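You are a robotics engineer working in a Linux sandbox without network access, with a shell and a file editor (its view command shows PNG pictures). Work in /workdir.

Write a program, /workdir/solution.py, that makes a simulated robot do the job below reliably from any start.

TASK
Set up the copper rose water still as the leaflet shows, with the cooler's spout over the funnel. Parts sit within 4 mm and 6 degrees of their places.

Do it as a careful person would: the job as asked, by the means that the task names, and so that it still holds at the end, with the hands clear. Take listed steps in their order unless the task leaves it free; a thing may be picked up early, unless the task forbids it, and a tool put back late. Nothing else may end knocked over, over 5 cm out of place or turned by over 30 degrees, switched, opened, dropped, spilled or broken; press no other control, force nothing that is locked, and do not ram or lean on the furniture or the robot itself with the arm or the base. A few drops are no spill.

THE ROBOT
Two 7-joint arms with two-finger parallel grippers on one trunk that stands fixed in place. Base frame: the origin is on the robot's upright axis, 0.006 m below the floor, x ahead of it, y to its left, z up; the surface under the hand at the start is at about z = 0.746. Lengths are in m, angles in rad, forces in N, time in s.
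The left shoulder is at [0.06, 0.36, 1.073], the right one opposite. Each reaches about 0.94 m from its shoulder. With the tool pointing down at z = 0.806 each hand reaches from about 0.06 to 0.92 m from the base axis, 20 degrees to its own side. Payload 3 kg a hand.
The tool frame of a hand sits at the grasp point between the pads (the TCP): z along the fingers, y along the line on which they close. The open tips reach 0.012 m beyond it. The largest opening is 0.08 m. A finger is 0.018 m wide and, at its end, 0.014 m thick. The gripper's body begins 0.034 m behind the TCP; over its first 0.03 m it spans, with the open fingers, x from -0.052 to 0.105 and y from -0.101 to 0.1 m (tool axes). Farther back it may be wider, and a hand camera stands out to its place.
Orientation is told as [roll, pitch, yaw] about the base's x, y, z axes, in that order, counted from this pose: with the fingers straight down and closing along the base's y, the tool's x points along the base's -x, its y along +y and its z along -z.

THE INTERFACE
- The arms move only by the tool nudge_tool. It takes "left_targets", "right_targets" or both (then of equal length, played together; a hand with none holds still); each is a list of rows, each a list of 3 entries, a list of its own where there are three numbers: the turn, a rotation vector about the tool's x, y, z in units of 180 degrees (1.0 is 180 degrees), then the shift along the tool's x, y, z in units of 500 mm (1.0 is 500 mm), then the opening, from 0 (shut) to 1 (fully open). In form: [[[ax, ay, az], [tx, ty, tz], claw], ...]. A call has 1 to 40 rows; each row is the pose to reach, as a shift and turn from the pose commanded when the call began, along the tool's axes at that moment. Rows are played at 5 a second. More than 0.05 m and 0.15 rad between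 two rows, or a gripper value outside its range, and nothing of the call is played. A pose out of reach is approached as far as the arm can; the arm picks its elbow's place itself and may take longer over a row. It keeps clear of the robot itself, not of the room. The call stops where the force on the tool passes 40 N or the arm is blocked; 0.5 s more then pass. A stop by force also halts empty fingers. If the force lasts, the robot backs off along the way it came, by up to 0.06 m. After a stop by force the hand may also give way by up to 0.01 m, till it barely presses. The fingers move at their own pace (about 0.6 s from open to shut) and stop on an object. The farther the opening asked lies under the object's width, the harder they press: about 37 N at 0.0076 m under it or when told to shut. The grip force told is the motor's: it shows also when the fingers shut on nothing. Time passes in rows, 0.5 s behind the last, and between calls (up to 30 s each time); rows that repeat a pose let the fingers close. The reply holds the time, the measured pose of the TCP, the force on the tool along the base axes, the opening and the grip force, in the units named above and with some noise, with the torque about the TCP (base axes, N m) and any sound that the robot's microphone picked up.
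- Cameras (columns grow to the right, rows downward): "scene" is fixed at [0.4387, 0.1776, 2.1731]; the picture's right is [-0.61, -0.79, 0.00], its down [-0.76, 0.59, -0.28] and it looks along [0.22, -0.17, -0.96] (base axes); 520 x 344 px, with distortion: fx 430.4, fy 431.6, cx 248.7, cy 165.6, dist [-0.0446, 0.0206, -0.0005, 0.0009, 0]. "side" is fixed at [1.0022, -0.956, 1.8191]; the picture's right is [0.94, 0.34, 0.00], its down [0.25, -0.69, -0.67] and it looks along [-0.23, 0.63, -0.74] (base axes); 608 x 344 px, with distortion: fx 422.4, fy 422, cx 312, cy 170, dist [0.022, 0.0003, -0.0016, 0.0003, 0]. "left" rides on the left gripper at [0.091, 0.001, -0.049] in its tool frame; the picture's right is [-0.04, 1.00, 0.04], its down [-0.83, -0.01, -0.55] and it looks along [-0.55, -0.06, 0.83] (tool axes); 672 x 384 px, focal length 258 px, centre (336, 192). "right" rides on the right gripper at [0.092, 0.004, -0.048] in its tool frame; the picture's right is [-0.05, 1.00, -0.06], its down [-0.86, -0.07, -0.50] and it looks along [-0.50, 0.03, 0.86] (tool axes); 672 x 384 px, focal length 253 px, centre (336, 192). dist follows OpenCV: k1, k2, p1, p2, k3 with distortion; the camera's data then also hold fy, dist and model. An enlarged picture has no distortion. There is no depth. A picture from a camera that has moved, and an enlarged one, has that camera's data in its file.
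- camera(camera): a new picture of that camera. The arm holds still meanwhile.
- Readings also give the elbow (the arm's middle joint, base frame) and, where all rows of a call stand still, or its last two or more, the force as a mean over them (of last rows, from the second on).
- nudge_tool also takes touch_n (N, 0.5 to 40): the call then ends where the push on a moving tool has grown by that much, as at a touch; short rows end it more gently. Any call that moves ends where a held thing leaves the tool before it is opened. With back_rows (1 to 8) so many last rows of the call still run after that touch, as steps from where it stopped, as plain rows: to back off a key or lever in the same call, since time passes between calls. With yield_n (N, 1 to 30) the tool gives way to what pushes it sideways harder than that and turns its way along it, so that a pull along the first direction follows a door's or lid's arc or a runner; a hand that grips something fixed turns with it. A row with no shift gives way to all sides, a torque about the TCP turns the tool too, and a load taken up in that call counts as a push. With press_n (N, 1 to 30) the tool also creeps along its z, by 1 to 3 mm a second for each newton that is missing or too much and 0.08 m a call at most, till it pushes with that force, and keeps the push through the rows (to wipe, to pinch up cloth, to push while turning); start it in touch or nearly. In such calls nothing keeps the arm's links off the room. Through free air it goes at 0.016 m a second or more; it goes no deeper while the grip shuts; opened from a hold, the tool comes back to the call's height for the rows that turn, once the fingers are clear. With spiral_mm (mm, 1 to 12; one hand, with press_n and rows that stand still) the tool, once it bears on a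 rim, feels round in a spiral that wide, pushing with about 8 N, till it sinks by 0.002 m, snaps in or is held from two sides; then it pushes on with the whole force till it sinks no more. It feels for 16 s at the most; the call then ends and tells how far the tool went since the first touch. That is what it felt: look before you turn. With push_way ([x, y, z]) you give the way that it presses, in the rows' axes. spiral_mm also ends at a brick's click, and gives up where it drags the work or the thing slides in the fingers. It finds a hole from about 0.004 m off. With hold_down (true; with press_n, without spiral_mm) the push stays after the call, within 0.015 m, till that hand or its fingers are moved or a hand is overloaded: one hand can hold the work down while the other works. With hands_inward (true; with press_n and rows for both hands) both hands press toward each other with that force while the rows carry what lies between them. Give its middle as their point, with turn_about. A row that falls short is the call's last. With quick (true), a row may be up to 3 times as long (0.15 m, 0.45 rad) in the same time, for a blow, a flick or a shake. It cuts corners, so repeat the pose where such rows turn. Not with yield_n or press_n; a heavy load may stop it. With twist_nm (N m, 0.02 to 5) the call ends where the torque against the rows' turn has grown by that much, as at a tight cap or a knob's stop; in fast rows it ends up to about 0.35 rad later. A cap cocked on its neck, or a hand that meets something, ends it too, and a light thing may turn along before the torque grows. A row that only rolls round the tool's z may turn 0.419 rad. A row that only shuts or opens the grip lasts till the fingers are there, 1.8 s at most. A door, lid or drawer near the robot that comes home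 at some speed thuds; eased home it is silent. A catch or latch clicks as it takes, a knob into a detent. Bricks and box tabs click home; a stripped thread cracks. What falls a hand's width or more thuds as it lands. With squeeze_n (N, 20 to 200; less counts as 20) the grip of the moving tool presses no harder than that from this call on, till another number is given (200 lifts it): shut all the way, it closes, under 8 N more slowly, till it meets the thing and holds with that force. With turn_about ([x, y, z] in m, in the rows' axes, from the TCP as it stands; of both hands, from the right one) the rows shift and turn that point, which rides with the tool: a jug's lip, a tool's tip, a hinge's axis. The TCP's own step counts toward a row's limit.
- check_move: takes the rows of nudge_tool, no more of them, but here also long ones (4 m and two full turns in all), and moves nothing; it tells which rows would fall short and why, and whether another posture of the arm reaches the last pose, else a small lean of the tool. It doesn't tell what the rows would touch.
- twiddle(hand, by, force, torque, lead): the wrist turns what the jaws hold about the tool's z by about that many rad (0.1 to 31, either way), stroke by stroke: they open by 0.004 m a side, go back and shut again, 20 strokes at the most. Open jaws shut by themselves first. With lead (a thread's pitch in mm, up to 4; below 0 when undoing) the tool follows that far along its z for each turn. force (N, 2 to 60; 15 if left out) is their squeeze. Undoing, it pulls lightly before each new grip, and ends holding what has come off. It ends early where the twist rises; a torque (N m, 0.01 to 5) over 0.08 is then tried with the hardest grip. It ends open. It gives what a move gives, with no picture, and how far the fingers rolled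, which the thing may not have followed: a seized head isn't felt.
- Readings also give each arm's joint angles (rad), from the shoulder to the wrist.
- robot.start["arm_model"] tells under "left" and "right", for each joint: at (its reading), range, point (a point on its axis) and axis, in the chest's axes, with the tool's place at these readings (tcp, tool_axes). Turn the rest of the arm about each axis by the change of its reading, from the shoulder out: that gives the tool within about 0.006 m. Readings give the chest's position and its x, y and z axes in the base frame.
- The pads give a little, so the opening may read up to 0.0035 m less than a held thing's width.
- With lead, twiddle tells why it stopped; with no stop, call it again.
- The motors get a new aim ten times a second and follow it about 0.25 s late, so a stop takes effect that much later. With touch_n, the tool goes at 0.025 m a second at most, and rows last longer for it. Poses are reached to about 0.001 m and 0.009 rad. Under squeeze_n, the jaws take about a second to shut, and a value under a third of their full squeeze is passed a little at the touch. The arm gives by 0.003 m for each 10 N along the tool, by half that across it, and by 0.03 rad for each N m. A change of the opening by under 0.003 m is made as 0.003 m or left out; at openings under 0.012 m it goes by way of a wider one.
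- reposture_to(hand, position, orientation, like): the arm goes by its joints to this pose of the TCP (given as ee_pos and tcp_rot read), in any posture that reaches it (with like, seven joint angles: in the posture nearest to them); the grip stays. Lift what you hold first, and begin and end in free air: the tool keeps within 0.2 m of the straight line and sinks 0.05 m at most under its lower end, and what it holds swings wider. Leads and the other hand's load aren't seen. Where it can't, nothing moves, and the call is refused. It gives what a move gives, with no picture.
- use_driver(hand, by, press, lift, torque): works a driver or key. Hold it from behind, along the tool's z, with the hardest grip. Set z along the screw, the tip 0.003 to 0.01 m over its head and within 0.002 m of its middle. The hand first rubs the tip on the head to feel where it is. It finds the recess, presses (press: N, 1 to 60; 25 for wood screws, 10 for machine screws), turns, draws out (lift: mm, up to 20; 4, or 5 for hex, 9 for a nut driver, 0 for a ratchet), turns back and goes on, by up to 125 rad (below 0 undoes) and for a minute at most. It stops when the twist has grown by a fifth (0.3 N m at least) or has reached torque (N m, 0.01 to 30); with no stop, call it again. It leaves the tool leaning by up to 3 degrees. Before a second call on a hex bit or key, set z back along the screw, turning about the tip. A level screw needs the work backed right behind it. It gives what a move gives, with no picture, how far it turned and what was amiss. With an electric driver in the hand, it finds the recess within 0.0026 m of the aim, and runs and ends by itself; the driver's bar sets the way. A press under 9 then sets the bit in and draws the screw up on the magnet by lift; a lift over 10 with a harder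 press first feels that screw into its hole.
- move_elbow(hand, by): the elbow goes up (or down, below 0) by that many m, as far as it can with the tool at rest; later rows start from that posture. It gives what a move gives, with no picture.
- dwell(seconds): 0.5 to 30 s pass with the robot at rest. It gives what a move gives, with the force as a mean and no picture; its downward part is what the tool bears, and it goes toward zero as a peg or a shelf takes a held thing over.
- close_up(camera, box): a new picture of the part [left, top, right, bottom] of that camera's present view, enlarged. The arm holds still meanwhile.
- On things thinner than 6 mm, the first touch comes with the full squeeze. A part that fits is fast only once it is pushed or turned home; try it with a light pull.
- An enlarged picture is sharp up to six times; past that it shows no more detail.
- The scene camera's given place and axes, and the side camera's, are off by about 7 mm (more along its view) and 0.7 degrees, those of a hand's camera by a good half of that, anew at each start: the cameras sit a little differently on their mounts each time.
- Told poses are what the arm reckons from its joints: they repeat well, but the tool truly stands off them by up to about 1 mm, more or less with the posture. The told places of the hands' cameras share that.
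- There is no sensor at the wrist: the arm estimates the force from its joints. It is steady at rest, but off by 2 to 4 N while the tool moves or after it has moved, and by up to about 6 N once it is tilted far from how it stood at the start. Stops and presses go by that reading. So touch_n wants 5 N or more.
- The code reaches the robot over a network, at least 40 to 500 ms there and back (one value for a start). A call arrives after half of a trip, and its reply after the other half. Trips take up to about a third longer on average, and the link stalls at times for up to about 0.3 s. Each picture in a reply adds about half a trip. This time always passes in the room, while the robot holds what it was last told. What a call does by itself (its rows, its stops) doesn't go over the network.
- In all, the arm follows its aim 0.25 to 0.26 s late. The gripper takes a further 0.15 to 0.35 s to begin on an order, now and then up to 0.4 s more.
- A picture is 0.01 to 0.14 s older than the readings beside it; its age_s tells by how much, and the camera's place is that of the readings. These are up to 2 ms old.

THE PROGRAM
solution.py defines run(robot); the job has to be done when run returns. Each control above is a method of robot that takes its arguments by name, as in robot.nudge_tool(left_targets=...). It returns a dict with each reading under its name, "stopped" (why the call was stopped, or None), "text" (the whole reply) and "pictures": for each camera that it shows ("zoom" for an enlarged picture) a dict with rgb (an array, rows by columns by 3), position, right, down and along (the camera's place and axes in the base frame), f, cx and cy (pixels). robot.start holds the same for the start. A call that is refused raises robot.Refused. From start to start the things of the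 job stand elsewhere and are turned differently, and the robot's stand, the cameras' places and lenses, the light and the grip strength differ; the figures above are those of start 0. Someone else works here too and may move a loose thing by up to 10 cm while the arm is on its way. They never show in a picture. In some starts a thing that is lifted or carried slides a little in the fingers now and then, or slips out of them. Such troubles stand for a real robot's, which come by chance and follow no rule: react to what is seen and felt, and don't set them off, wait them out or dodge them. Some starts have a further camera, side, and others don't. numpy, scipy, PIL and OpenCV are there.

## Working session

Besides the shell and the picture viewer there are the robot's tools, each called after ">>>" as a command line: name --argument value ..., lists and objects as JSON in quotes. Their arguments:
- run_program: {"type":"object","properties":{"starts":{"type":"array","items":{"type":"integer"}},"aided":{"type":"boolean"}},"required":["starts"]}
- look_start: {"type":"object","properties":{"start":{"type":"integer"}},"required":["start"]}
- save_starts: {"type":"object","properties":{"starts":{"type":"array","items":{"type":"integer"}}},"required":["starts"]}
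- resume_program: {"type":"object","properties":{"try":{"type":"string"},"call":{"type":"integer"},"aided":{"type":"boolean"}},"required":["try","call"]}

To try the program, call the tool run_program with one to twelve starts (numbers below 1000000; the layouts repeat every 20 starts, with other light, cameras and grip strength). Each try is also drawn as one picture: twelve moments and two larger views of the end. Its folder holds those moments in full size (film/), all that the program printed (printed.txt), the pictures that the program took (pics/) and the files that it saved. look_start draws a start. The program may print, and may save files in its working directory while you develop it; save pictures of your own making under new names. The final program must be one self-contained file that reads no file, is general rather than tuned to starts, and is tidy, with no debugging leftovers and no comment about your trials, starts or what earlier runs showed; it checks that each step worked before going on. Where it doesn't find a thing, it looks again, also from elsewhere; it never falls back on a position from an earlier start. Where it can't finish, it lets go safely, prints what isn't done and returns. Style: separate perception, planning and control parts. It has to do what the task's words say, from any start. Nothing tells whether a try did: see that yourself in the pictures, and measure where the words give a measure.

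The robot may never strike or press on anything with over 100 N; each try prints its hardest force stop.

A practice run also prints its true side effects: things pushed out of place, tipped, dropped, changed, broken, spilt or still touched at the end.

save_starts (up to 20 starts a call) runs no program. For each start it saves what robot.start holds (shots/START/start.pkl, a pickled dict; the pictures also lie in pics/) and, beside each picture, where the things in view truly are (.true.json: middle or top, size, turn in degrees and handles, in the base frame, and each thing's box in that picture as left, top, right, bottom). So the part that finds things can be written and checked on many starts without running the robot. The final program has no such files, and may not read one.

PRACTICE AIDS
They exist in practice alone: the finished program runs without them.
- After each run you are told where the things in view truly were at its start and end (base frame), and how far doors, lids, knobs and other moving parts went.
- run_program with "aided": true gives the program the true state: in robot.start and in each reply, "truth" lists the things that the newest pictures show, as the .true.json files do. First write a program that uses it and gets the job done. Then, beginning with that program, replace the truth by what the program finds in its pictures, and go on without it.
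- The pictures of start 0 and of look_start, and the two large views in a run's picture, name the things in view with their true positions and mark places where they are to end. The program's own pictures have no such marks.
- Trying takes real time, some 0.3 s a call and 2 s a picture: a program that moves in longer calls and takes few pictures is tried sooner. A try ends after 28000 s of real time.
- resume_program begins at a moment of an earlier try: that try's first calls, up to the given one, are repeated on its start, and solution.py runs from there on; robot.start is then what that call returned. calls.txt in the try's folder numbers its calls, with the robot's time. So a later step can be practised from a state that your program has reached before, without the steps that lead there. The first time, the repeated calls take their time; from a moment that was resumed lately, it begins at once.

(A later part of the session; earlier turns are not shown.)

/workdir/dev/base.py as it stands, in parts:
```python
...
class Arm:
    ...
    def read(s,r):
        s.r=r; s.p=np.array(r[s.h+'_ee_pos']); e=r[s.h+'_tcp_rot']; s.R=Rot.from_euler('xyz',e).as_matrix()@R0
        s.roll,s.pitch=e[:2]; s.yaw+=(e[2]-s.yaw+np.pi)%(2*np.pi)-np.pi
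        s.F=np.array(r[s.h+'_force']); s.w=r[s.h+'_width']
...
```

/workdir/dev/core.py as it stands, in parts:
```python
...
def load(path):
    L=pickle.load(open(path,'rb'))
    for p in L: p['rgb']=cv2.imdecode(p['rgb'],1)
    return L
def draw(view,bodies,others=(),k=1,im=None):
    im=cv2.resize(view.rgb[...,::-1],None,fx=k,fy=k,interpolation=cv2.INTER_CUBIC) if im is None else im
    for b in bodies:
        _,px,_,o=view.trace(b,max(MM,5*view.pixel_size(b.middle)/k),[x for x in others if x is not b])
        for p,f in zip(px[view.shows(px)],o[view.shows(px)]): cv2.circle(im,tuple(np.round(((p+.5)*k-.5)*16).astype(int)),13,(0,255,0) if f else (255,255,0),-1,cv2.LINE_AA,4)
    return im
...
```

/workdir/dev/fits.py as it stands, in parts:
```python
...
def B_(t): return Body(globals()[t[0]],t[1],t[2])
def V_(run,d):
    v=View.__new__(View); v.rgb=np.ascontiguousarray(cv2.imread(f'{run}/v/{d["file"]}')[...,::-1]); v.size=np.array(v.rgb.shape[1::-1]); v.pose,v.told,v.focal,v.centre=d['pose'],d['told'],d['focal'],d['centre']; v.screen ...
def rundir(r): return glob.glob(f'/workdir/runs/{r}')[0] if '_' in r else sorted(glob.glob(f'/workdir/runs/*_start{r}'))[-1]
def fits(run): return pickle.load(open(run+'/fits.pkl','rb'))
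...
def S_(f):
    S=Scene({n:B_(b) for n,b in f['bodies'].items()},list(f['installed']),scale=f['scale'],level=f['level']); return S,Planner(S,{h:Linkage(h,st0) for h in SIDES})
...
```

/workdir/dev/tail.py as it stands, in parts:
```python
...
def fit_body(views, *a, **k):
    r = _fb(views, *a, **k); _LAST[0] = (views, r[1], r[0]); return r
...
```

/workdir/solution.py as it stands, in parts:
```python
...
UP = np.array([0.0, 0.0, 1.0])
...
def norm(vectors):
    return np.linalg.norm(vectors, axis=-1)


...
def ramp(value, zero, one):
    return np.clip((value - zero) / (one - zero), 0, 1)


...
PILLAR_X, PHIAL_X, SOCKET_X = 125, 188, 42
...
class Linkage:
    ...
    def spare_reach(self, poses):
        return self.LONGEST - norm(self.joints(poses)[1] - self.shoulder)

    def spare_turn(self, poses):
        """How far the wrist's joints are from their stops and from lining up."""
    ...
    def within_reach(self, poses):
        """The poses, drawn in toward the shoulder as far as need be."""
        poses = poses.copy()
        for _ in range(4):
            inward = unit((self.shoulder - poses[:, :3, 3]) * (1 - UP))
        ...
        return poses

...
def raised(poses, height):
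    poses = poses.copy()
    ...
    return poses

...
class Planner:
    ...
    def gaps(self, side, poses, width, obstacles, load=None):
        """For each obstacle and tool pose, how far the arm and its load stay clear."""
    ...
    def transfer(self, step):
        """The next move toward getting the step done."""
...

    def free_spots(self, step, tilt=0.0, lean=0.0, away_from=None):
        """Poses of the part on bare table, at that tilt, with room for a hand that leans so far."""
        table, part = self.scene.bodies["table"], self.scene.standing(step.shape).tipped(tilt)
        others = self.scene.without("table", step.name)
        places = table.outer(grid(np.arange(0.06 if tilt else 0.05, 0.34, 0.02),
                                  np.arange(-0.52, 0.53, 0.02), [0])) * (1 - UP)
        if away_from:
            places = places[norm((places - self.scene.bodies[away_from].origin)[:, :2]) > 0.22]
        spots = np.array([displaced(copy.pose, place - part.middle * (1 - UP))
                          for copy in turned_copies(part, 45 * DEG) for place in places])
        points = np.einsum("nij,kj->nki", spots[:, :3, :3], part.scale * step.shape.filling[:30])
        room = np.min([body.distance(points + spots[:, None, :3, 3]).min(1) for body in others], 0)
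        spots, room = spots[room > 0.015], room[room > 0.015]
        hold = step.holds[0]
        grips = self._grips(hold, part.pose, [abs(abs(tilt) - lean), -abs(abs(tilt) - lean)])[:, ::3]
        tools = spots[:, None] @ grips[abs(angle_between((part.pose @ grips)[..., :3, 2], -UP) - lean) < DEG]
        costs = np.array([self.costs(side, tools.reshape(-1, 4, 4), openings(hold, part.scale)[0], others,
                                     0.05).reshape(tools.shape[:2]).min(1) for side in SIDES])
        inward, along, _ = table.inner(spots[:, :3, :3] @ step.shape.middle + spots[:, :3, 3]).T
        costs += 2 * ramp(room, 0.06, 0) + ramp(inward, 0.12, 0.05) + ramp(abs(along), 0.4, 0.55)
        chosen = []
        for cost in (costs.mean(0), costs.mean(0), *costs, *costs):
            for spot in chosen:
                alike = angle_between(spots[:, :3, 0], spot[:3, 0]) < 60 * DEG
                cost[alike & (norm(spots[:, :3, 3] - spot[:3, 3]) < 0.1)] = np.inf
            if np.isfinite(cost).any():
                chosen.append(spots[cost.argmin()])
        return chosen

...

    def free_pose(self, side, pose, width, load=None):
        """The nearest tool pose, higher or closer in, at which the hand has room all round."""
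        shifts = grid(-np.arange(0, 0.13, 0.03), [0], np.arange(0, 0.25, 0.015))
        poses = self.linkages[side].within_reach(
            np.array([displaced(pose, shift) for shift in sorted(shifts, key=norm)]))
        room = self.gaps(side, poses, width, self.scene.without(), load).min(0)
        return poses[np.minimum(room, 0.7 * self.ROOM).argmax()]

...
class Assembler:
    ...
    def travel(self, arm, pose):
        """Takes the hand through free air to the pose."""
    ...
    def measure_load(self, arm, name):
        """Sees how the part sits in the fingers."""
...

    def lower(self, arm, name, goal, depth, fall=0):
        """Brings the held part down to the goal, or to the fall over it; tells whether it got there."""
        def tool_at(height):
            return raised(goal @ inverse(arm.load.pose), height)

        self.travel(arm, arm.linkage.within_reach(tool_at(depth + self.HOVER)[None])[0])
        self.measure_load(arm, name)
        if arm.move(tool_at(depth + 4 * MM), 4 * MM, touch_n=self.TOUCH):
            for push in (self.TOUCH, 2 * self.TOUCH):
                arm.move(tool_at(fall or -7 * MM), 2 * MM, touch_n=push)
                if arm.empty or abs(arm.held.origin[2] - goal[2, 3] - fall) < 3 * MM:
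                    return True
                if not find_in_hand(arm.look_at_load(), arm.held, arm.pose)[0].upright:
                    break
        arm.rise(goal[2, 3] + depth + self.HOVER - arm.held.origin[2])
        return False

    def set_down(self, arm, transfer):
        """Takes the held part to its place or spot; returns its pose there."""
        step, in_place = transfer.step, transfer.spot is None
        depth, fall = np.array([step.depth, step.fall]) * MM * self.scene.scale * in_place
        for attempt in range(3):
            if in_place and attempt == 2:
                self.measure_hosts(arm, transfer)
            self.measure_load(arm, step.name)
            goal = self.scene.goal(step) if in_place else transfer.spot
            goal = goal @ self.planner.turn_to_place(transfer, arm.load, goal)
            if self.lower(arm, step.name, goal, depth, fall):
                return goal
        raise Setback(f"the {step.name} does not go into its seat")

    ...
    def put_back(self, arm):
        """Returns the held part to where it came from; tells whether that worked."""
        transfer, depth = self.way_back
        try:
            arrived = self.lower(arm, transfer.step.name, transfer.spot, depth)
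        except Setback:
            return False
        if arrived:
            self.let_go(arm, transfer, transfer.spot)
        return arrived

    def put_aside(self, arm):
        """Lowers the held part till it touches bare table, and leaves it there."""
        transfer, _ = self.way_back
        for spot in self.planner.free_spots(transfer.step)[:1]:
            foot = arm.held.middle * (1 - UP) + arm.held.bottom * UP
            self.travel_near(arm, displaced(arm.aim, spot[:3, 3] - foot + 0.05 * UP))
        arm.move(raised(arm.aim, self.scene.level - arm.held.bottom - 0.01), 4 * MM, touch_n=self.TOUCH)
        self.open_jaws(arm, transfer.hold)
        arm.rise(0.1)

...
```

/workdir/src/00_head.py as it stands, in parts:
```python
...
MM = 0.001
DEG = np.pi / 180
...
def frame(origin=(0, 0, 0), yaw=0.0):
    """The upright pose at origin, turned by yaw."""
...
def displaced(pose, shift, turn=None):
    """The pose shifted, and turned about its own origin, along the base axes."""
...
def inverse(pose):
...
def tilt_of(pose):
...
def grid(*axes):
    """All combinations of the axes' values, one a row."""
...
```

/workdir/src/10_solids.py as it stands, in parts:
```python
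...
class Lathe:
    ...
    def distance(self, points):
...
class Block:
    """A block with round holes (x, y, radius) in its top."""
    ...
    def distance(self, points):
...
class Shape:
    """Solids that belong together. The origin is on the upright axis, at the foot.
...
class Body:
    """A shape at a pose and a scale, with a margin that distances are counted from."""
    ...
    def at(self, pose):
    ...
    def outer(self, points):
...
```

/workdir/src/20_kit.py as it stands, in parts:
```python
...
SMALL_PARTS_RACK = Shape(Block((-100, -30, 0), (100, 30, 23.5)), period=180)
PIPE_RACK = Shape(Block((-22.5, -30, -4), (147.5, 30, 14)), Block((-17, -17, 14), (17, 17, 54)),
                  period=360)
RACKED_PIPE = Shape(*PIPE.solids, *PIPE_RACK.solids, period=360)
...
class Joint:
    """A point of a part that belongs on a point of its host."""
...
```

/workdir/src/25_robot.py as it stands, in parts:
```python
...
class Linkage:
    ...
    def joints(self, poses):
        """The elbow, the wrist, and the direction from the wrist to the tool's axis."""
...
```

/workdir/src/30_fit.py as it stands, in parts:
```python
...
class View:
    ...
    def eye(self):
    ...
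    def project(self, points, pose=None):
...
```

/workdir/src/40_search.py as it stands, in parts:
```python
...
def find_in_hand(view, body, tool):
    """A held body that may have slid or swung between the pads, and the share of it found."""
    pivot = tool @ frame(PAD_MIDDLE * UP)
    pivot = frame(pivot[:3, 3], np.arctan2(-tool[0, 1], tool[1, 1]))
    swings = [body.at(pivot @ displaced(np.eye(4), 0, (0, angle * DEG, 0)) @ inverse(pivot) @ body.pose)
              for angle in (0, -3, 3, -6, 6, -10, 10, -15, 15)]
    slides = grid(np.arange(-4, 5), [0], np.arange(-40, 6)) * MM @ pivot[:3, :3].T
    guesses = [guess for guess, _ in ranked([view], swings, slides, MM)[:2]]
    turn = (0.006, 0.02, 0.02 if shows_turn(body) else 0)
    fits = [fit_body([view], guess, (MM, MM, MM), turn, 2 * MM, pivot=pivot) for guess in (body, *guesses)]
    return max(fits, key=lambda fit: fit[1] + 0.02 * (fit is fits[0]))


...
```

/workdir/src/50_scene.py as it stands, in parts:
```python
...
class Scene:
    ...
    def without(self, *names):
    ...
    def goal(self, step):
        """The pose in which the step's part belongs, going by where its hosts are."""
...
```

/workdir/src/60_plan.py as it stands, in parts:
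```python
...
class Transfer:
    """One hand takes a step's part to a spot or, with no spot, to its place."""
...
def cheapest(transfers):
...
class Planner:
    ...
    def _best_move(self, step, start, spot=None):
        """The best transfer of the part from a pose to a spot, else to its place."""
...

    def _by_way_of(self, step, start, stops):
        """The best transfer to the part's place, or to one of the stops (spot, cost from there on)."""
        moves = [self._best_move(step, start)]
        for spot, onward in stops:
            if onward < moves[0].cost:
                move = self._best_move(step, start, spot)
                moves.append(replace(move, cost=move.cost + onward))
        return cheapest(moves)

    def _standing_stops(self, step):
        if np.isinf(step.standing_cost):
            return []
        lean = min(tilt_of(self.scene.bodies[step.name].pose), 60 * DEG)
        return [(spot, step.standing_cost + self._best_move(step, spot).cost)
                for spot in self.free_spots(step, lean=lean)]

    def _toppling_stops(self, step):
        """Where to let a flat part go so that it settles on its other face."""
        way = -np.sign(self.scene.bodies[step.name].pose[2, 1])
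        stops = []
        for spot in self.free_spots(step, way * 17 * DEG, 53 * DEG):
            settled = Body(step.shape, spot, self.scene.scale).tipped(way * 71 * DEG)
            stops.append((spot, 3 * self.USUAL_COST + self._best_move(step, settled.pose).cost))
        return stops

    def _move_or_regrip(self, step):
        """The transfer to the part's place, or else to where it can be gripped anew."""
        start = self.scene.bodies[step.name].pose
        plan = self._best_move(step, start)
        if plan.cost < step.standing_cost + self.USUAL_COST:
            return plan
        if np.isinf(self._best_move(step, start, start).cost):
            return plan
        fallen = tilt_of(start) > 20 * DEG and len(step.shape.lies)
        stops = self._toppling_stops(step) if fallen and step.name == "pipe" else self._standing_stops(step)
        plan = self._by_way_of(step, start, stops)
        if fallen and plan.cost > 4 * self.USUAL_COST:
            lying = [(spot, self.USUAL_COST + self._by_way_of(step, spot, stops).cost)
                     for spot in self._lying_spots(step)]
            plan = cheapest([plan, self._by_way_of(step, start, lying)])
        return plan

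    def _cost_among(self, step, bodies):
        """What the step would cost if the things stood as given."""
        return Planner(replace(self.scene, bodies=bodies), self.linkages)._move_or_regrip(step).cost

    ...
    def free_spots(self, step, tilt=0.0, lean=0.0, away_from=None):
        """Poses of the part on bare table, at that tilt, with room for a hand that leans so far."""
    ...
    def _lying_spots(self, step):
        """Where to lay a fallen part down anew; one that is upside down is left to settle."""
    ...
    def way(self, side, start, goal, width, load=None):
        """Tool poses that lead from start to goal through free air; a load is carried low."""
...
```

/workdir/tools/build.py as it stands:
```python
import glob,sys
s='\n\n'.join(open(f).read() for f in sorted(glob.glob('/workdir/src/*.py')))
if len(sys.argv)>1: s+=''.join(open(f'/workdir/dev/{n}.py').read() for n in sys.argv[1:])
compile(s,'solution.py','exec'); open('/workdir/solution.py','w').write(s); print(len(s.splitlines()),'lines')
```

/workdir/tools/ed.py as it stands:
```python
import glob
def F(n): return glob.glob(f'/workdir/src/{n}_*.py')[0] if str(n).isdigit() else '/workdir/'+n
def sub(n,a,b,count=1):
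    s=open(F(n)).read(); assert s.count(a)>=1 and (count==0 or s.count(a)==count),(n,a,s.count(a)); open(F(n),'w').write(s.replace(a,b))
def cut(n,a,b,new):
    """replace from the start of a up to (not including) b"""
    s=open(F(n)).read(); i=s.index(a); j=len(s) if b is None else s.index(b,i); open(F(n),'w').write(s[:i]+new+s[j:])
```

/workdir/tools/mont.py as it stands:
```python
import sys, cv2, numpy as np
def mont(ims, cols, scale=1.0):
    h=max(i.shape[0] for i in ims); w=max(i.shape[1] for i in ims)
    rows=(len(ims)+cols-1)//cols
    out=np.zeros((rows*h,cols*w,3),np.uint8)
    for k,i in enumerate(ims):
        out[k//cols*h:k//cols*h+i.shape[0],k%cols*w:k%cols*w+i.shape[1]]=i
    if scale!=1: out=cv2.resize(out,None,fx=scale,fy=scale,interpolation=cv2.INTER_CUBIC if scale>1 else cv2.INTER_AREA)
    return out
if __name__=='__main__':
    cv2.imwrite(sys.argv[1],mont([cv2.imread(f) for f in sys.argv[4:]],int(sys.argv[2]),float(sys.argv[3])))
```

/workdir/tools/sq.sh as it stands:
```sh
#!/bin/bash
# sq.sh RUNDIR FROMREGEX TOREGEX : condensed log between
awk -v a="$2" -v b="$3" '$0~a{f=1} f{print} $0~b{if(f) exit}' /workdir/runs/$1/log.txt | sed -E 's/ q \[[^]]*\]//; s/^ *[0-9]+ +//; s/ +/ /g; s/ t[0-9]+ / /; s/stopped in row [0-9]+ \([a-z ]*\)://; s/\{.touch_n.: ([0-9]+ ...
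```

```bash
cd /workdir && cat dev/plan.py dev/lying.py; grep -n "class Block" -A22 src/10_solids.py | head -40; grep -l "pipe rack" runs/02[1-4]*/log.txt | xargs grep -h -c "== pipe.*pipe rack" | paste -sd' '; grep -l "== pipe.*pipe rack" runs/0*/log.txt
```

```text
from core import *
import time,os
B=pickle.load(open('dev/boards.pkl','rb'))
st0=pickle.load(open('shots/0/start.pkl','rb'))
def scene_of(st,fresh=False):
    f=f'dev/scene{st}.pkl'; names={id(v):k for k,v in globals().items() if isinstance(v,Shape)}
    if fresh or not os.path.exists(f):
        L=survey_log(st); V=[mkview(p,B[st,p['cam']][0]) for p in L if p['tag']=='full']
        t,q=find_table(V,.746); S=Scene(); S.furnish(V,t,Body(BOARD,B[st,'left'][1],B[st,'left'][2])); S.take_stock(Survey(V,S.bodies["table"]))
        err=[min([norm((b.origin-true_body(t,S.scale).origin)[:2]) for b in S.bodies.values() if b.shape is true_body(t,1).shape]+[9]) for t in truths(st)]
        print(st,'table',round(q,2),t.origin*1e3,'leaf',S.bodies['leaflet'].scale.round(2),'n',len(S.bodies),'err',round(max(err)*1e3,1),'gone',S.gone(V,.55),[n for v in V for n in S.gone([v],.35)])
        pickle.dump((S.scale,S.level,{k:(names[id(b.shape)],b.pose,b.scale) for k,b in S.bodies.items()}),open(f,'wb'))
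    S=Scene(); S.scale,S.level,b=pickle.load(open(f,'rb')); S.bodies={k:Body(globals()[n],p,s) for k,(n,p,s) in b.items()}; S.installed=[]; S.doubted=set()
    return S
def simulate(S):
    P=Planner(S,{h:Linkage(h,st0) for h in SIDES}); o=[]
    def do(T):
        b=S.bodies[T.step.name]
        if T.side is None: o.append(T.step.name+' INF'); S.bodies[T.step.name]=b.at(S.goal(T.step)); return
        v=P.linkages[T.side].values(b.pose@T.grip); k=T.step.holds.index(T.hold)
        if abs(v[4])>31*DEG or k or T.spot is not None or T.cost>6.5: o.append(f'{T.step.name[:4]} {T.side[0]}{v[4]/DEG:.0f}{"*"*k}:{T.cost:.0f}'+('>' if T.spot is not None else '')+(f'>{norm(b.at(T.spot).middle-b.middle)*1e3:.0f}mm,{(yaw_of(T.spot)-yaw_of(b.pose))/DEG:.0f}' if T.sliding else ''))
        S.bodies.update(S.moved(T.sliding or [T.step.name],(S.goal(T.step) if T.spot is None else T.spot)@inverse(b.pose)))
    S.homes={n:b.pose for n,b in S.bodies.items()}
    for step in STEPS:
        for k in range(4):
            T=P.transfer(step); do(T)
            if T.spot is None: break
        S.installed.append(step.name)
    return o
if __name__=='__main__':
  for a in sys.argv[1:]:
    st,*j=map(int,a.split(':')); S=scene_of(st); t0=time.time()
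    if j:
        M=scene_of(j[0]).bodies['table'].pose@inverse(S.bodies['table'].pose); S.bodies=S.moved(list(S.bodies),M); S.level=S.bodies['table'].origin[2]
    print(a,*simulate(S),f'({time.time()-t0:.0f}s)',flush=True)
from plan import *
rng=np.random.default_rng(int(sys.argv[1])); R={}
only=sys.argv[2] if sys.argv[2]!='-' else ''
for st in map(int,sys.argv[3:]):
    S=scene_of(st); LK={h:Linkage(h,st0) for h in SIDES}; S.homes={n:b.pose for n,b in S.bodies.items()}
    for T in Planner(S,LK)._board_pulls(): S.bodies['board']=S.bodies['board'].at(T.spot); break
    for step in STEPS:
        g=S.goal(step)
        if len(step.shape.lies) and re.search(only,step.name):
            for k in range(200):
                u=rng.uniform(.2,.8); p=S.bodies[step.name].origin*u+g[:3,3]*(1-u)+rng.normal(0,.04,3); tilt=rng.choice(step.shape.lies)
                b=S.standing(step.shape).tipped(tilt).turned(rng.uniform(0,6.28)*UP); b=b.shifted((p-b.middle)*(1-UP))
                room=min(o.distance(b.filling).min() for o in S.without('table',step.name))
                if room>0.012 and S.bodies['table'].inner(b.middle)[0]>.02: break
            S2=replace(S,bodies={**S.bodies,step.name:b}); P=Planner(S2,LK); o=f'{tilt/DEG:.0f}'; t0=time.time()
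            for k in range(5):
                T=P.transfer(step)
                if T.side is None or np.isinf(T.cost): 
                    tight=replace(step,holds=[replace(h,gape=7,play=min(h.play,6)) for h in step.holds]); b=S2.bodies[step.name]
                    ok=lambda bodies: np.isfinite(Planner(replace(S2,bodies=bodies),LK)._best_move(tight,b.pose,b.pose).cost)
                    o+=f'X[take ok,{len(P._lying_spots(tight))}]' if ok(S2.bodies) else f'X[{room*1e3:.0f}:'+','.join(n[:5] for n in S2.bodies if n!='table' and S2.bodies[n].distance(b.middle)<.15 and ok({k:v for k,v in S2.bodies.items() if k!=n}))+']'; break
                if T.spot is None: o+='P'; break
                o+='c' if T.step.name!=step.name else 's' if tilt_of(T.spot)<.1 else 'l'
                S2.bodies[T.step.name]=S2.bodies[T.step.name].at(T.spot)
                if abs(tilt_of(T.spot)-102*DEG)<.02:
                    b=S2.bodies[T.step.name]; c=S.standing(step.shape).tipped(np.copysign(62.5*DEG if step.name=='funnel' else 90*DEG,b.pose[2,1])).turned(yaw_of(b.pose)*UP); S2.bodies[T.step.name]=c.shifted((b.middle-c.middle)*(1-UP))
                if abs(tilt_of(T.spot)-17*DEG)<.02: b=S2.bodies['pipe']; S2.bodies['pipe']=b.tipped(np.copysign(71*DEG,b.pose[2,1])); o+='t'
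            R.setdefault(step.name,[]).append(o+(f'({time.time()-t0:.0f}s)' if time.time()-t0>20 else ''))
        S.bodies[step.name]=S.bodies[step.name].at(g); S.installed.append(step.name)
for n,v in R.items(): print(f'{n:12s}',*v)
81:class Block:
82-    """A block with round holes (x, y, radius) in its top."""
83-
84-    def __init__(self, low, high, holes=()):
85-        self.low, self.high = np.array(low, float) * MM, np.array(high, float) * MM
86-        self.holes = np.array(holes, float) * MM
87-
88-    def edges(self, eye, step):
89-        bounds = np.array([self.low, self.high])
90-        front = np.array([eye < self.low, eye > self.high])
91-        found = []
92-        for axis, i, j in itertools.product(range(3), (0, 1), (0, 1)):
93-            u, v = (axis + 1) % 3, (axis + 2) % 3
94-            if front[i, u] or front[j, v]:
95-                line = bounds.copy()
96-                line[:, u], line[:, v] = bounds[i, u], bounds[j, v]
97-                found.append(line_edge(*line, step, front[i, u] != front[j, v]))
98-        for x, y, radius in self.holes:
99-            points, along, _ = circle_edge(np.array([x, y, self.high[2]]), radius, step)
100-            found.append((points, along, np.ones(len(points), bool)))
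101-        return joined(found)
102-
103-    def distance(self, points):
1 1
runs/018_start6/log.txt
runs/021_start18/log.txt
runs/023_start7006/log.txt
```

```bash
cd /workdir/dev && sed -n 103,125p ../src/10_solids.py; grep -n "^def " core.py; cat > rk.py <<'EOF'
from fits import *
run=rundir('2011'); F,_=fits(run); st=F[177]; S,_=S_(st)
V=[V_(run,d) for i in (166,178) for d in F[i]['views']]
sh=Shape(Block((-22.5, -30, -4), (147.5, 30, 14),[(125,0,5.2)]), Block((-17, -17, 14), (17, 17, 54),[(0,0,5.2)]),period=360)
b=replace(S.bodies['pipe rack'],shape=sh); O=[B_(F[178]['b'])]
c,q=fit_body(V,b,(2*MM,2*MM,1.5*MM),(.01,.01,.03),3*MM,O); print(q,(c.origin-b.origin)*1e3,(c.bottom-S.level)*1e3)
ims=[]
for v in V:
    im=draw(v,[c],O); p=v.project(c.outer([0,0,.054])).astype(int); im=np.pad(im,((100,100),(100,100),(0,0)))[p[1]:p[1]+200,p[0]:p[0]+200]
    if im.shape[:2]==(200,200): ims.append(cv2.resize(im,None,fx=1.8,fy=1.8))
cv2.imwrite('../pics/m.png',np.hstack(ims[:4]))
EOF
python rk.py
```

```text
    def distance(self, points):
        beyond = np.maximum(self.low - points, points - self.high)
        return norm(np.maximum(beyond, 0)) + np.minimum(beyond.max(-1), 0)


class Tube:
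    """A round tube along a path of (x, z) points."""

    def __init__(self, path, radius):
        self.path = np.insert(np.array(path, float), 1, 0, axis=1) * MM
        self.radius = radius * MM
        self.low = self.path.min(0) - self.radius * (1 - UP)
        self.high = self.path.max(0) + self.radius

    def edges(self, eye, step):
        found = []
        for start, end in zip(self.path, self.path[1:]):
            aside = self.radius * unit(np.cross(end - start, eye - start))
            found += [line_edge(start + s, end + s, step, True) for s in (aside, -aside)]
        return joined(found)

    def distance(self, points):
        gaps = []
5:def load(path):
9:def draw(view,bodies,others=(),k=1,im=None):
15:def fit_dims(make,d0,groups,reach=2*MM,sd=1.0,shift=(3e-3,)*3,turn=(.02,)*3):
40:def true_body(t,s):
43:def truths(st): return json.load(open(f'/workdir/shots/{st%20}/pics/000_side.true.json'))['things']
44:def survey_log(st): return load(f'/workdir/runs/{"007" if st<10 else "008"}_start{st}/log.pkl')
45:def mkview(p,M=np.eye(4)):Traceback (most recent call last):
  File "/workdir/dev/rk.py", line 2, in <module>
    run=rundir('2011'); F,_=fits(run); st=F[177]; S,_=S_(st)
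                                                      ~~^^^^
  File "/workdir/dev/fits.py", line 18, in S_
    S=Scene({n:B_(b) for n,b in f['bodies'].items()},list(f['installed']),scale=f['scale'],level=f['level']); return S,Planner(S,{h:Linkage(h,st0) for h in SIDES})
                                ~^^^^^^^^^^
KeyError: 'bodies'
```

View /workdir/pics/m.png

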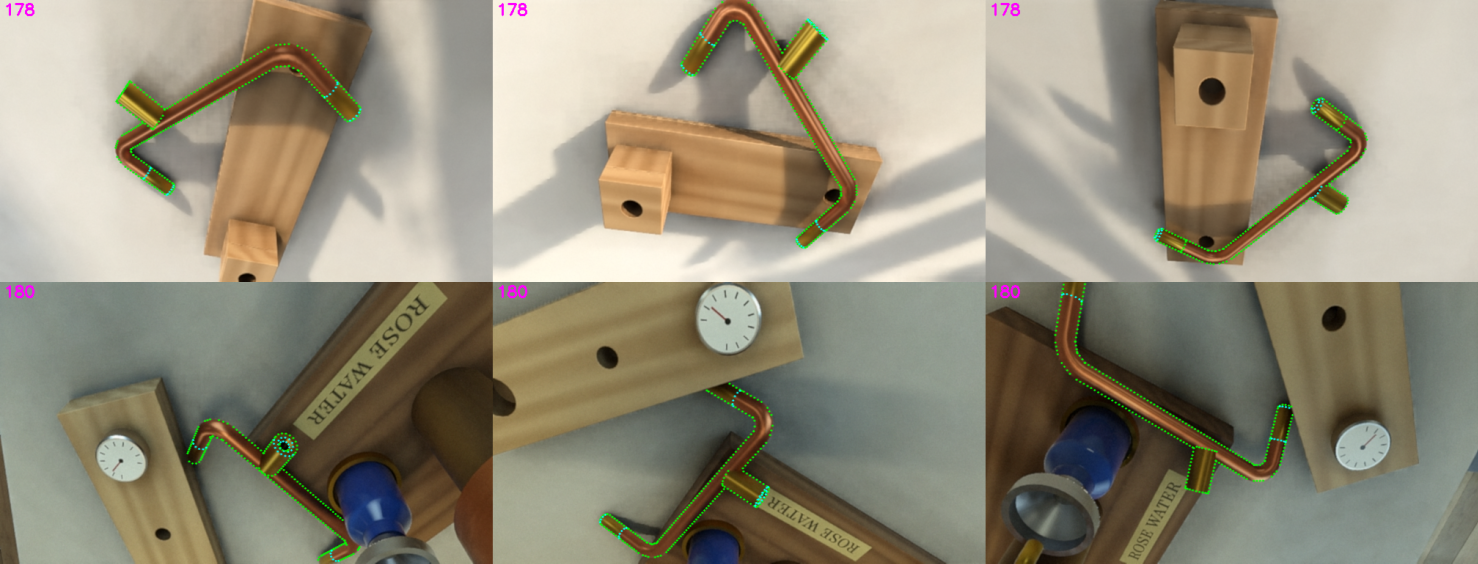

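```bash
cd /workdir/dev && sed -i 's/st=F\[177\]/st=F[164]/' rk.py && python rk.py
```

```text
0.8107285971722531 [-0.43 -0.57 -0.18] -0.7437618112416944
```

View /workdir/pics/m.png

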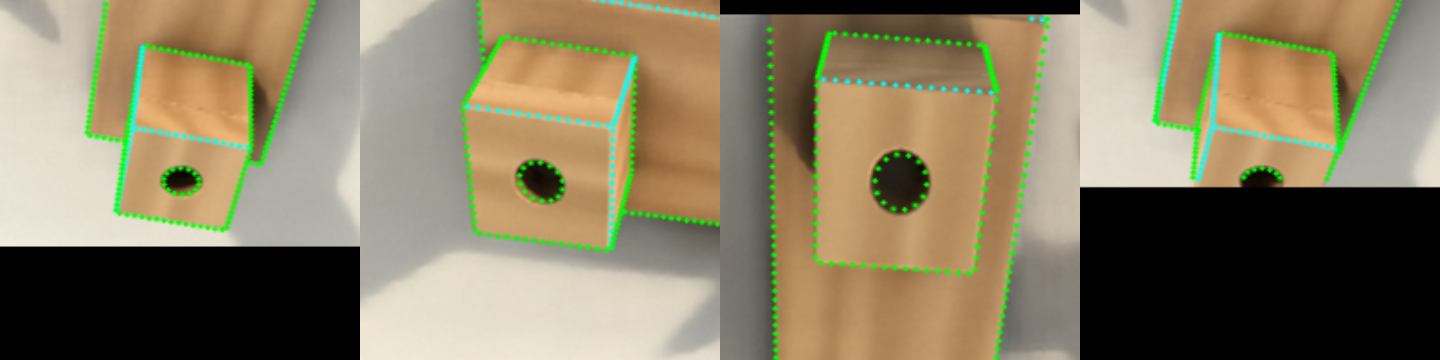

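```bash
cd /workdir && PYTHONPATH=tools python - <<'EOF'
from ed import *
sub(20,'''PIPE_RACK = Shape(Block((-22.5, -30, -4), (147.5, 30, 14)), Block((-17, -17, 14), (17, 17, 54)),
                  period=360)''','''PIPE_RACK = Shape(Block((-22.5, -30, -4), (147.5, 30, 14)),
                  Block((-17, -17, 14), (17, 17, 54), [(0, 0, 5.8)]), period=360)''')
cut(60,'''    def _by_way_of(''','''    def _cost_among(''','''    def _by_way_of(self, step, start, stops):
        """The best transfer to the part's place or to a stop, whose cost is that from there on."""
        moves = [self._best_move(step, start)]
        for stop in stops:
            if stop.cost < moves[0].cost:
                move = self._best_move(stop.step, start, stop.spot)
                moves.append(replace(move, cost=move.cost + stop.cost))
        return cheapest(moves)

    def _standing_stops(self, step):
        """The part stood on the table."""
        if np.isinf(step.standing_cost):
            return []
        lean = min(tilt_of(self.scene.bodies[step.name].pose), 60 * DEG)
        return [Transfer(step, spot, step.standing_cost + self._best_move(step, spot).cost)
                for spot in self.free_spots(step, lean=lean)]

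    def _racking_stops(self, step):
        """The pipe stood in its rack, or in the rack's post alone and pointing any way."""
        stops, post = [], Joint("pipe rack", (0, 0, 40), (0, 0, 40))
        for yaw in np.array([0, *range(40, 321, 20)]) * DEG if post.host in self.scene.bodies else ():
            racking = replace(step, joints=[post, Joint(post.host, (np.cos(yaw), np.sin(yaw), 40), (1, 0, 40))])
            pipe = Body(step.shape, self.scene.goal(racking), self.scene.scale)
            others = self.scene.without("table", post.host, step.name)
            if (min(other.distance(pipe.filling).min() for other in others) > 0.012
                    and self.scene.bodies["table"].distance(pipe.corners).min() < 6 * MM):
                onward = self._best_move(step, pipe.pose).cost
                stops.append(Transfer(racking, cost=self.USUAL_COST * (3 if yaw else 1) + onward))
        return stops

    def _move_or_regrip(self, step):
        """The transfer to the part's place, or else to where it can be gripped anew."""
        start = self.scene.bodies[step.name].pose
        plan = self._best_move(step, start)
        if plan.cost < min(step.standing_cost, 3 * self.USUAL_COST) + self.USUAL_COST:
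            return plan
        if np.isinf(self._best_move(step, start, start).cost):
            return plan
        fallen = tilt_of(start) > 20 * DEG and len(step.shape.lies)
        stops = self._racking_stops(step) if fallen and step.name == "pipe" else self._standing_stops(step)
        plan = self._by_way_of(step, start, stops)
        if fallen and plan.cost > 4 * self.USUAL_COST:
            lying = [Transfer(step, spot, self.USUAL_COST + self._by_way_of(step, spot, stops).cost)
                     for spot in self._lying_spots(step)]
            plan = cheapest([plan, self._by_way_of(step, start, lying)])
        return plan

''')
cut(40,'''    swings = [body.at(pivot''','''    slides = grid(''','''    axis = frame(pivot[:3, 3] - body.origin) @ body.pose
    twists = np.arange(-4, 5) * 2.5 * DEG if body.shape.period and not body.shape.lugs else [0]
    swings = [body.at(pivot @ displaced(np.eye(4), 0, (0, angle * DEG, 0)) @ inverse(pivot)
                      @ axis @ frame(yaw=twist) @ inverse(axis) @ body.pose)
              for angle in (0, -3, 3, -6, 6, -10, 10, -15, 15) for twist in twists]
''')
sub(40,'''A held body that may have slid or swung between''','''A held body that may have slid, swung or twisted between''')
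EOF
python - <<'EOF'
import re
s=open('/workdir/dev/lying.py').read()
s=s.replace("if T.spot is None: o+='P'; break","if T.spot is None and T.step.joints[0].host=='pipe rack': S2.bodies['pipe']=S2.bodies['pipe'].at(S2.goal(T.step)); o+='R' if T.step.joints[1].on_host[0]==1 else 'r'; continue\n                if T.spot is None: o+='P'; break")
open('/workdir/dev/lying.py','w').write(s)
EOF
(timeout 560 python dev/lying.py 1 pipe 0 1 2 3 4 5 6 7 8 9 > /tmp/a 2>&1 &); timeout 560 python dev/lying.py 2 pipe 10 11 12 13 14 15 16 17 18 19; sleep 5; cat /tmp/a
```

```text
pipe         88lRP(28s) 88lrP(38s) 88lrP(34s) -88lP 88lrP(33s) 88rP 88lrP 88X[19:] 88lrP(34s) -88lP
pipe         -88X[-11:board] -88P 88X[-11:] -88lP -88lP 88lRP(26s) -88lP -88X[13:] 88lrP(29s) 88RP
```

```bash
cd /workdir && grep -n -E "SETBACK|STOP" runs/024_start5012/log.txt | tail -12 | sed -E 's/ +/ /g' | cut -c1-230; echo; grep -n -E "SETBACK|STOP|RELEASE" runs/024_start2019/log.txt | tail -9 | head -4 | sed -E 's/ +/ /g' | cut -c1-200; tools/sq.sh 024_start2019 'not made out' 'stock' | head -14
```

```text
647:1338 SETBACK dropped for a test
710:1556 SETBACK the pipe does not go into its seat
717:1574 mv c761 t2129 l n17 {'touch_n': 7} [ 675.7 -114. 759.9] [ 25.9 60.4 -141.5] F [ 2. -0.5 3.1] w 12.5 q [ 0.7 1.1 0.1 1.4 -1.8 0.9 -0.6] STOP stopped in row 11 (left hand): the force on the tool changed
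722:1612 mv c766 t2157 l n18 {'touch_n': 7} [ 613.6 -129.2 759.7] [ 25.9 60.3 -141.7] F [ 0. -0.1 3.5] w 12.5 q [ 0.8 1. 0.1 1.5 -1.8 0.9 -0.5] STOP stopped in row 14 (left hand): the force on the tool changed
772:1761 mv c826 t2360 r n9 {'touch_n': 7} [ 687.4 -536.6 748.9] [-0.4 25.4 44.9] F [ 0.6 -1.1 -1.5] w 12.5 q [-0.2 0.9 -0. 1.5 -0.4 1. -0.7] STOP stopped in row 6 (right hand): the force on the tool changed
812:1839 SETBACK the pipe does not go into its seat
817:1853 mv c868 t2475 r n12 {'touch_n': 7} [ 684.9 -541.2 754.3] [ 3.2 60.2 -130.3] F [ 1.8 -2. 1.1] w 12.5 q [-0.7 0.9 0.2 1.8 1.4 0.8 0.6] STOP stopped in row 5 (right hand): the force on the tool changed
824:1893 SETBACK the right hand was stopped on its way
830:1913 mv c880 t2531 r n12 {'touch_n': 7} [ 684.4 -542. 757.9] [ 4.5 63.2 -129.8] F [ 0. -1.3 3.1] w 12.5 q [-1.3 1.2 0.9 1.9 0.7 0.4 0.8] STOP stopped in row 4 (right hand): the force on the tool changed
836:1953 SETBACK the right hand was stopped on its way
841:1973 mv c890 t2583 r n9 {'touch_n': 7} [ 684.1 -543.7 761.5] [ 5.3 66.5 -128.4] F [ 1.5 -2.5 -0.5] w 12.5 q [-0.8 0.9 0.4 1.8 1.4 0.9 0.5] STOP stopped in row 8 (right hand): the force on the tool changed
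846:2015 SETBACK the right hand was stopped on its way

526: 872 RELEASE off [ 0.3 0.3 -0.4] F [-1.6 0.9 0.7]
557: 914 SETBACK dropped for a test
608:1063 mv c632 t1357 l n9 {'touch_n': 7} [732.2 371.5 748.1] [ 0.5 -8.3 -89.7] F [ 0.6 -0.5 1.3] w 8.7 q [-0.4 0.9 0.4 1.7 -0.3 0.6 -1.5] STOP stopped in row 6 (left hand): the force on the tool cha
609:1063 RELEASE off [ 1.3 0.1 -0.3] F [ 0.6 -0.5 1.3]
SETBACK the pipe was not made out in the fingers
mv c662 l n24 [772.1 324.2 780.3] [ -3.7 54.4 -94.1] F [-0.3 -2.3 -0.8] w 12.5 
load #164 q 0.94 rot [-3. 0.5 -3.8] foot [ 5.7 1.9 -4.9] tilt [ -4.4 -57. ] NOTE pipe slid
mv c664 l n9 T7 [773. 323.8 759.6] [ -3.3 57.7 -90.1] F [-2. -2.7 -1.5] w 12.5 
mv c665 l n12 T7 [773.4 324.5 754.5] [ -3.3 57.5 -90.1] F [-1.7 -2.1 0.3] w 12.5 STOP  the force on the tool changed 
load #165 q 0.91 rot [-0.2 0. 0.1] foot [-0.2 0. -0.2] tilt [ -0.7 -57.3] 
mv c667 l n8 [773. 324.2 780.2] [ -3.3 57.7 -90.1] F [ 0.3 -3.4 -1.5] w 12.5 
mv c668 l n22 [499.5 149.1 810.4] [ -3.4 57.7 -90.2] F [ 1. -2.3 -1.5] w 12.2 
mv c669 l n21 [511.6 -78.5 800.5] [ -3.4 57.7 -90.2] F [-0.2 -2. -2.2] w 12.2 
mv c670 l n4 T15 [511.2 -77.2 800.6] [ -3.4 57.6 -90.2] F [-1.1 -2.2 -0.9] w 12.2 
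mv c671 l n19 T7 [509.6 -76.1 755.8] [ -2.9 57.1 -89.6] F [ 0.4 -1.8 -0.4] w 12.2 
mv c672 l n5 [509.7 -76.1 755.9] [ -2.9 57.1 -89.6] F [ 0.4 -1.8 0. ] w 23.2 heard=thud
mv c673 l n20 [509.8 -76.3 855.4] [ -2.9 57.1 -89.6] F [ 0.1 -2.3 -2.1] w 23.2 
mv c674 l n13 T14 [510.1 -75.8 916. ] [ -2.9 57.1 -89.6] F [-0.2 -2.3 -1.3] w 23.2 
```

```bash
cd /workdir && PYTHONPATH=tools python - <<'EOF'
from ed import *
sub(60,'''            if (min(other.distance(pipe.filling).min() for other in others) > 0.012
                    and self.scene.bodies["table"].distance(pipe.corners).min() < 6 * MM):''','''            if (min(other.distance(pipe.filling).min() for other in others) > 0.012
                    and self.scene.bodies["table"].distance(pipe.outer((PILLAR_X * MM, 0, 0))) < 6 * MM):''')
sub(60,'''    def free_pose(self''','''    def resting_pose(self, side, tool, width, load):
        """The nearest tool pose, turned as the given one, at which the load touches bare table."""
        held, linkage = load.at(tool @ load.pose), self.linkages[side]
        shifts = self._table_places(0.09) - held.middle * (1 - UP) + (self.scene.level - held.bottom) * UP
        poses = np.array([displaced(tool, shift) for shift in shifts])
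        room = self.gaps(side, poses, width, self.scene.without("table"), load).min(0)
        awkward = np.minimum(linkage.spare_reach(poses), linkage.spare_turn(poses)) < 0
        return poses[np.argmin(norm(shifts) + 4 * ramp(room, self.ROOM, -self.ROOM) + awkward)]

    def free_pose(self''')
sub(60,'''    def free_spots(self, step''','''    def _table_places(self, from_edge):
        """Places all over the table's near half, at height zero."""
        places = grid(np.arange(from_edge, 0.34, 0.02), np.arange(-0.52, 0.53, 0.02), [0])
        return self.scene.bodies["table"].outer(places) * (1 - UP)

    def free_spots(self, step''')
sub(60,'''        others = self.scene.without("table", step.name)
        places = table.outer(grid(np.arange(0.06 if tilt else 0.05, 0.34, 0.02),
                                  np.arange(-0.52, 0.53, 0.02), [0])) * (1 - UP)
''','''        others, places = self.scene.without("table", step.name), self._table_places(0.06 if tilt else 0.05)
''')
sub(80,'''    def lower(self, arm, name, goal, depth, fall=0):''','''    def lower(self, arm, transfer, goal, depth, fall=0):''')
sub(80,'''        self.travel(arm, arm.linkage.within_reach(tool_at(depth + self.HOVER)[None])[0])
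        self.measure_load(arm, name)
''','''        leeway = 3 * MM if transfer.spot is None else 9 * MM
        self.travel(arm, arm.linkage.within_reach(tool_at(depth + self.HOVER)[None])[0])
        self.measure_load(arm, transfer.step.name)
''')
sub(80,'''goal[2, 3] - fall) < 3 * MM:''','''goal[2, 3] - fall) < leeway:''')
sub(80,'''self.lower(arm, step.name, goal, depth, fall)''','''self.lower(arm, transfer, goal, depth, fall)''')
sub(80,'''self.lower(arm, transfer.step.name, transfer.spot, depth)''','''self.lower(arm, transfer, transfer.spot, depth)''')
cut(80,'''        for spot in self.planner.free_spots(transfer.step)[:1]:''','''        arm.move(raised(arm.aim, self.scene.level''','''        with suppress(Setback):
            self.travel(arm, raised(self.planner.resting_pose(arm.side, arm.aim, arm.width, arm.load), 0.04))
''')
EOF
python tools/build.py tail && python -c "
import ast;ast.parse(open('/workdir/solution.py').read())"; (timeout 550 python dev/plan.py 0 1 2 3 4 5 6 7 8 9 > /tmp/a 2>&1 &); timeout 550 python dev/plan.py 10 11 12 13 14 15 16 17 18 19 | grep -E "INF|>" ; sleep 20; grep -E "INF|>|Error" /tmp/a; wc -l /tmp/a
```

```text
2294 lines
14 burn r36:6 colu l0:23> ring l36:16> boil l36:4 colu l36*:6 (13s)
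15 boar l-12:1>>38mm,4 ring l36:8 colu l0*:3 phia r36:6 pill r42:5 cool r24*:6 (7s)
18 boar l24:1>>24mm,11 cool r-6*:4 pipe r-6:12>>36mm,6 pipe r36:4 (7s)
19 boar l24:1>>18mm,6 burn l24*:6 pipe r42:6 (3s)
1 burn r12*:6 ring l24:7 colu l30*:5 phia l0:8> (9s)
4 burn r24*:6 ring l36*:7 colu r18*:4 cool l-12:9> (21s)
6 pipe r18:13>>28mm,-24 (6s)
7 burn r0:10> firs l18*:5 colu l-6*:4 peta r42:5 pipe r42:6 ther r36:5 (6s)
10 /tmp/a
```

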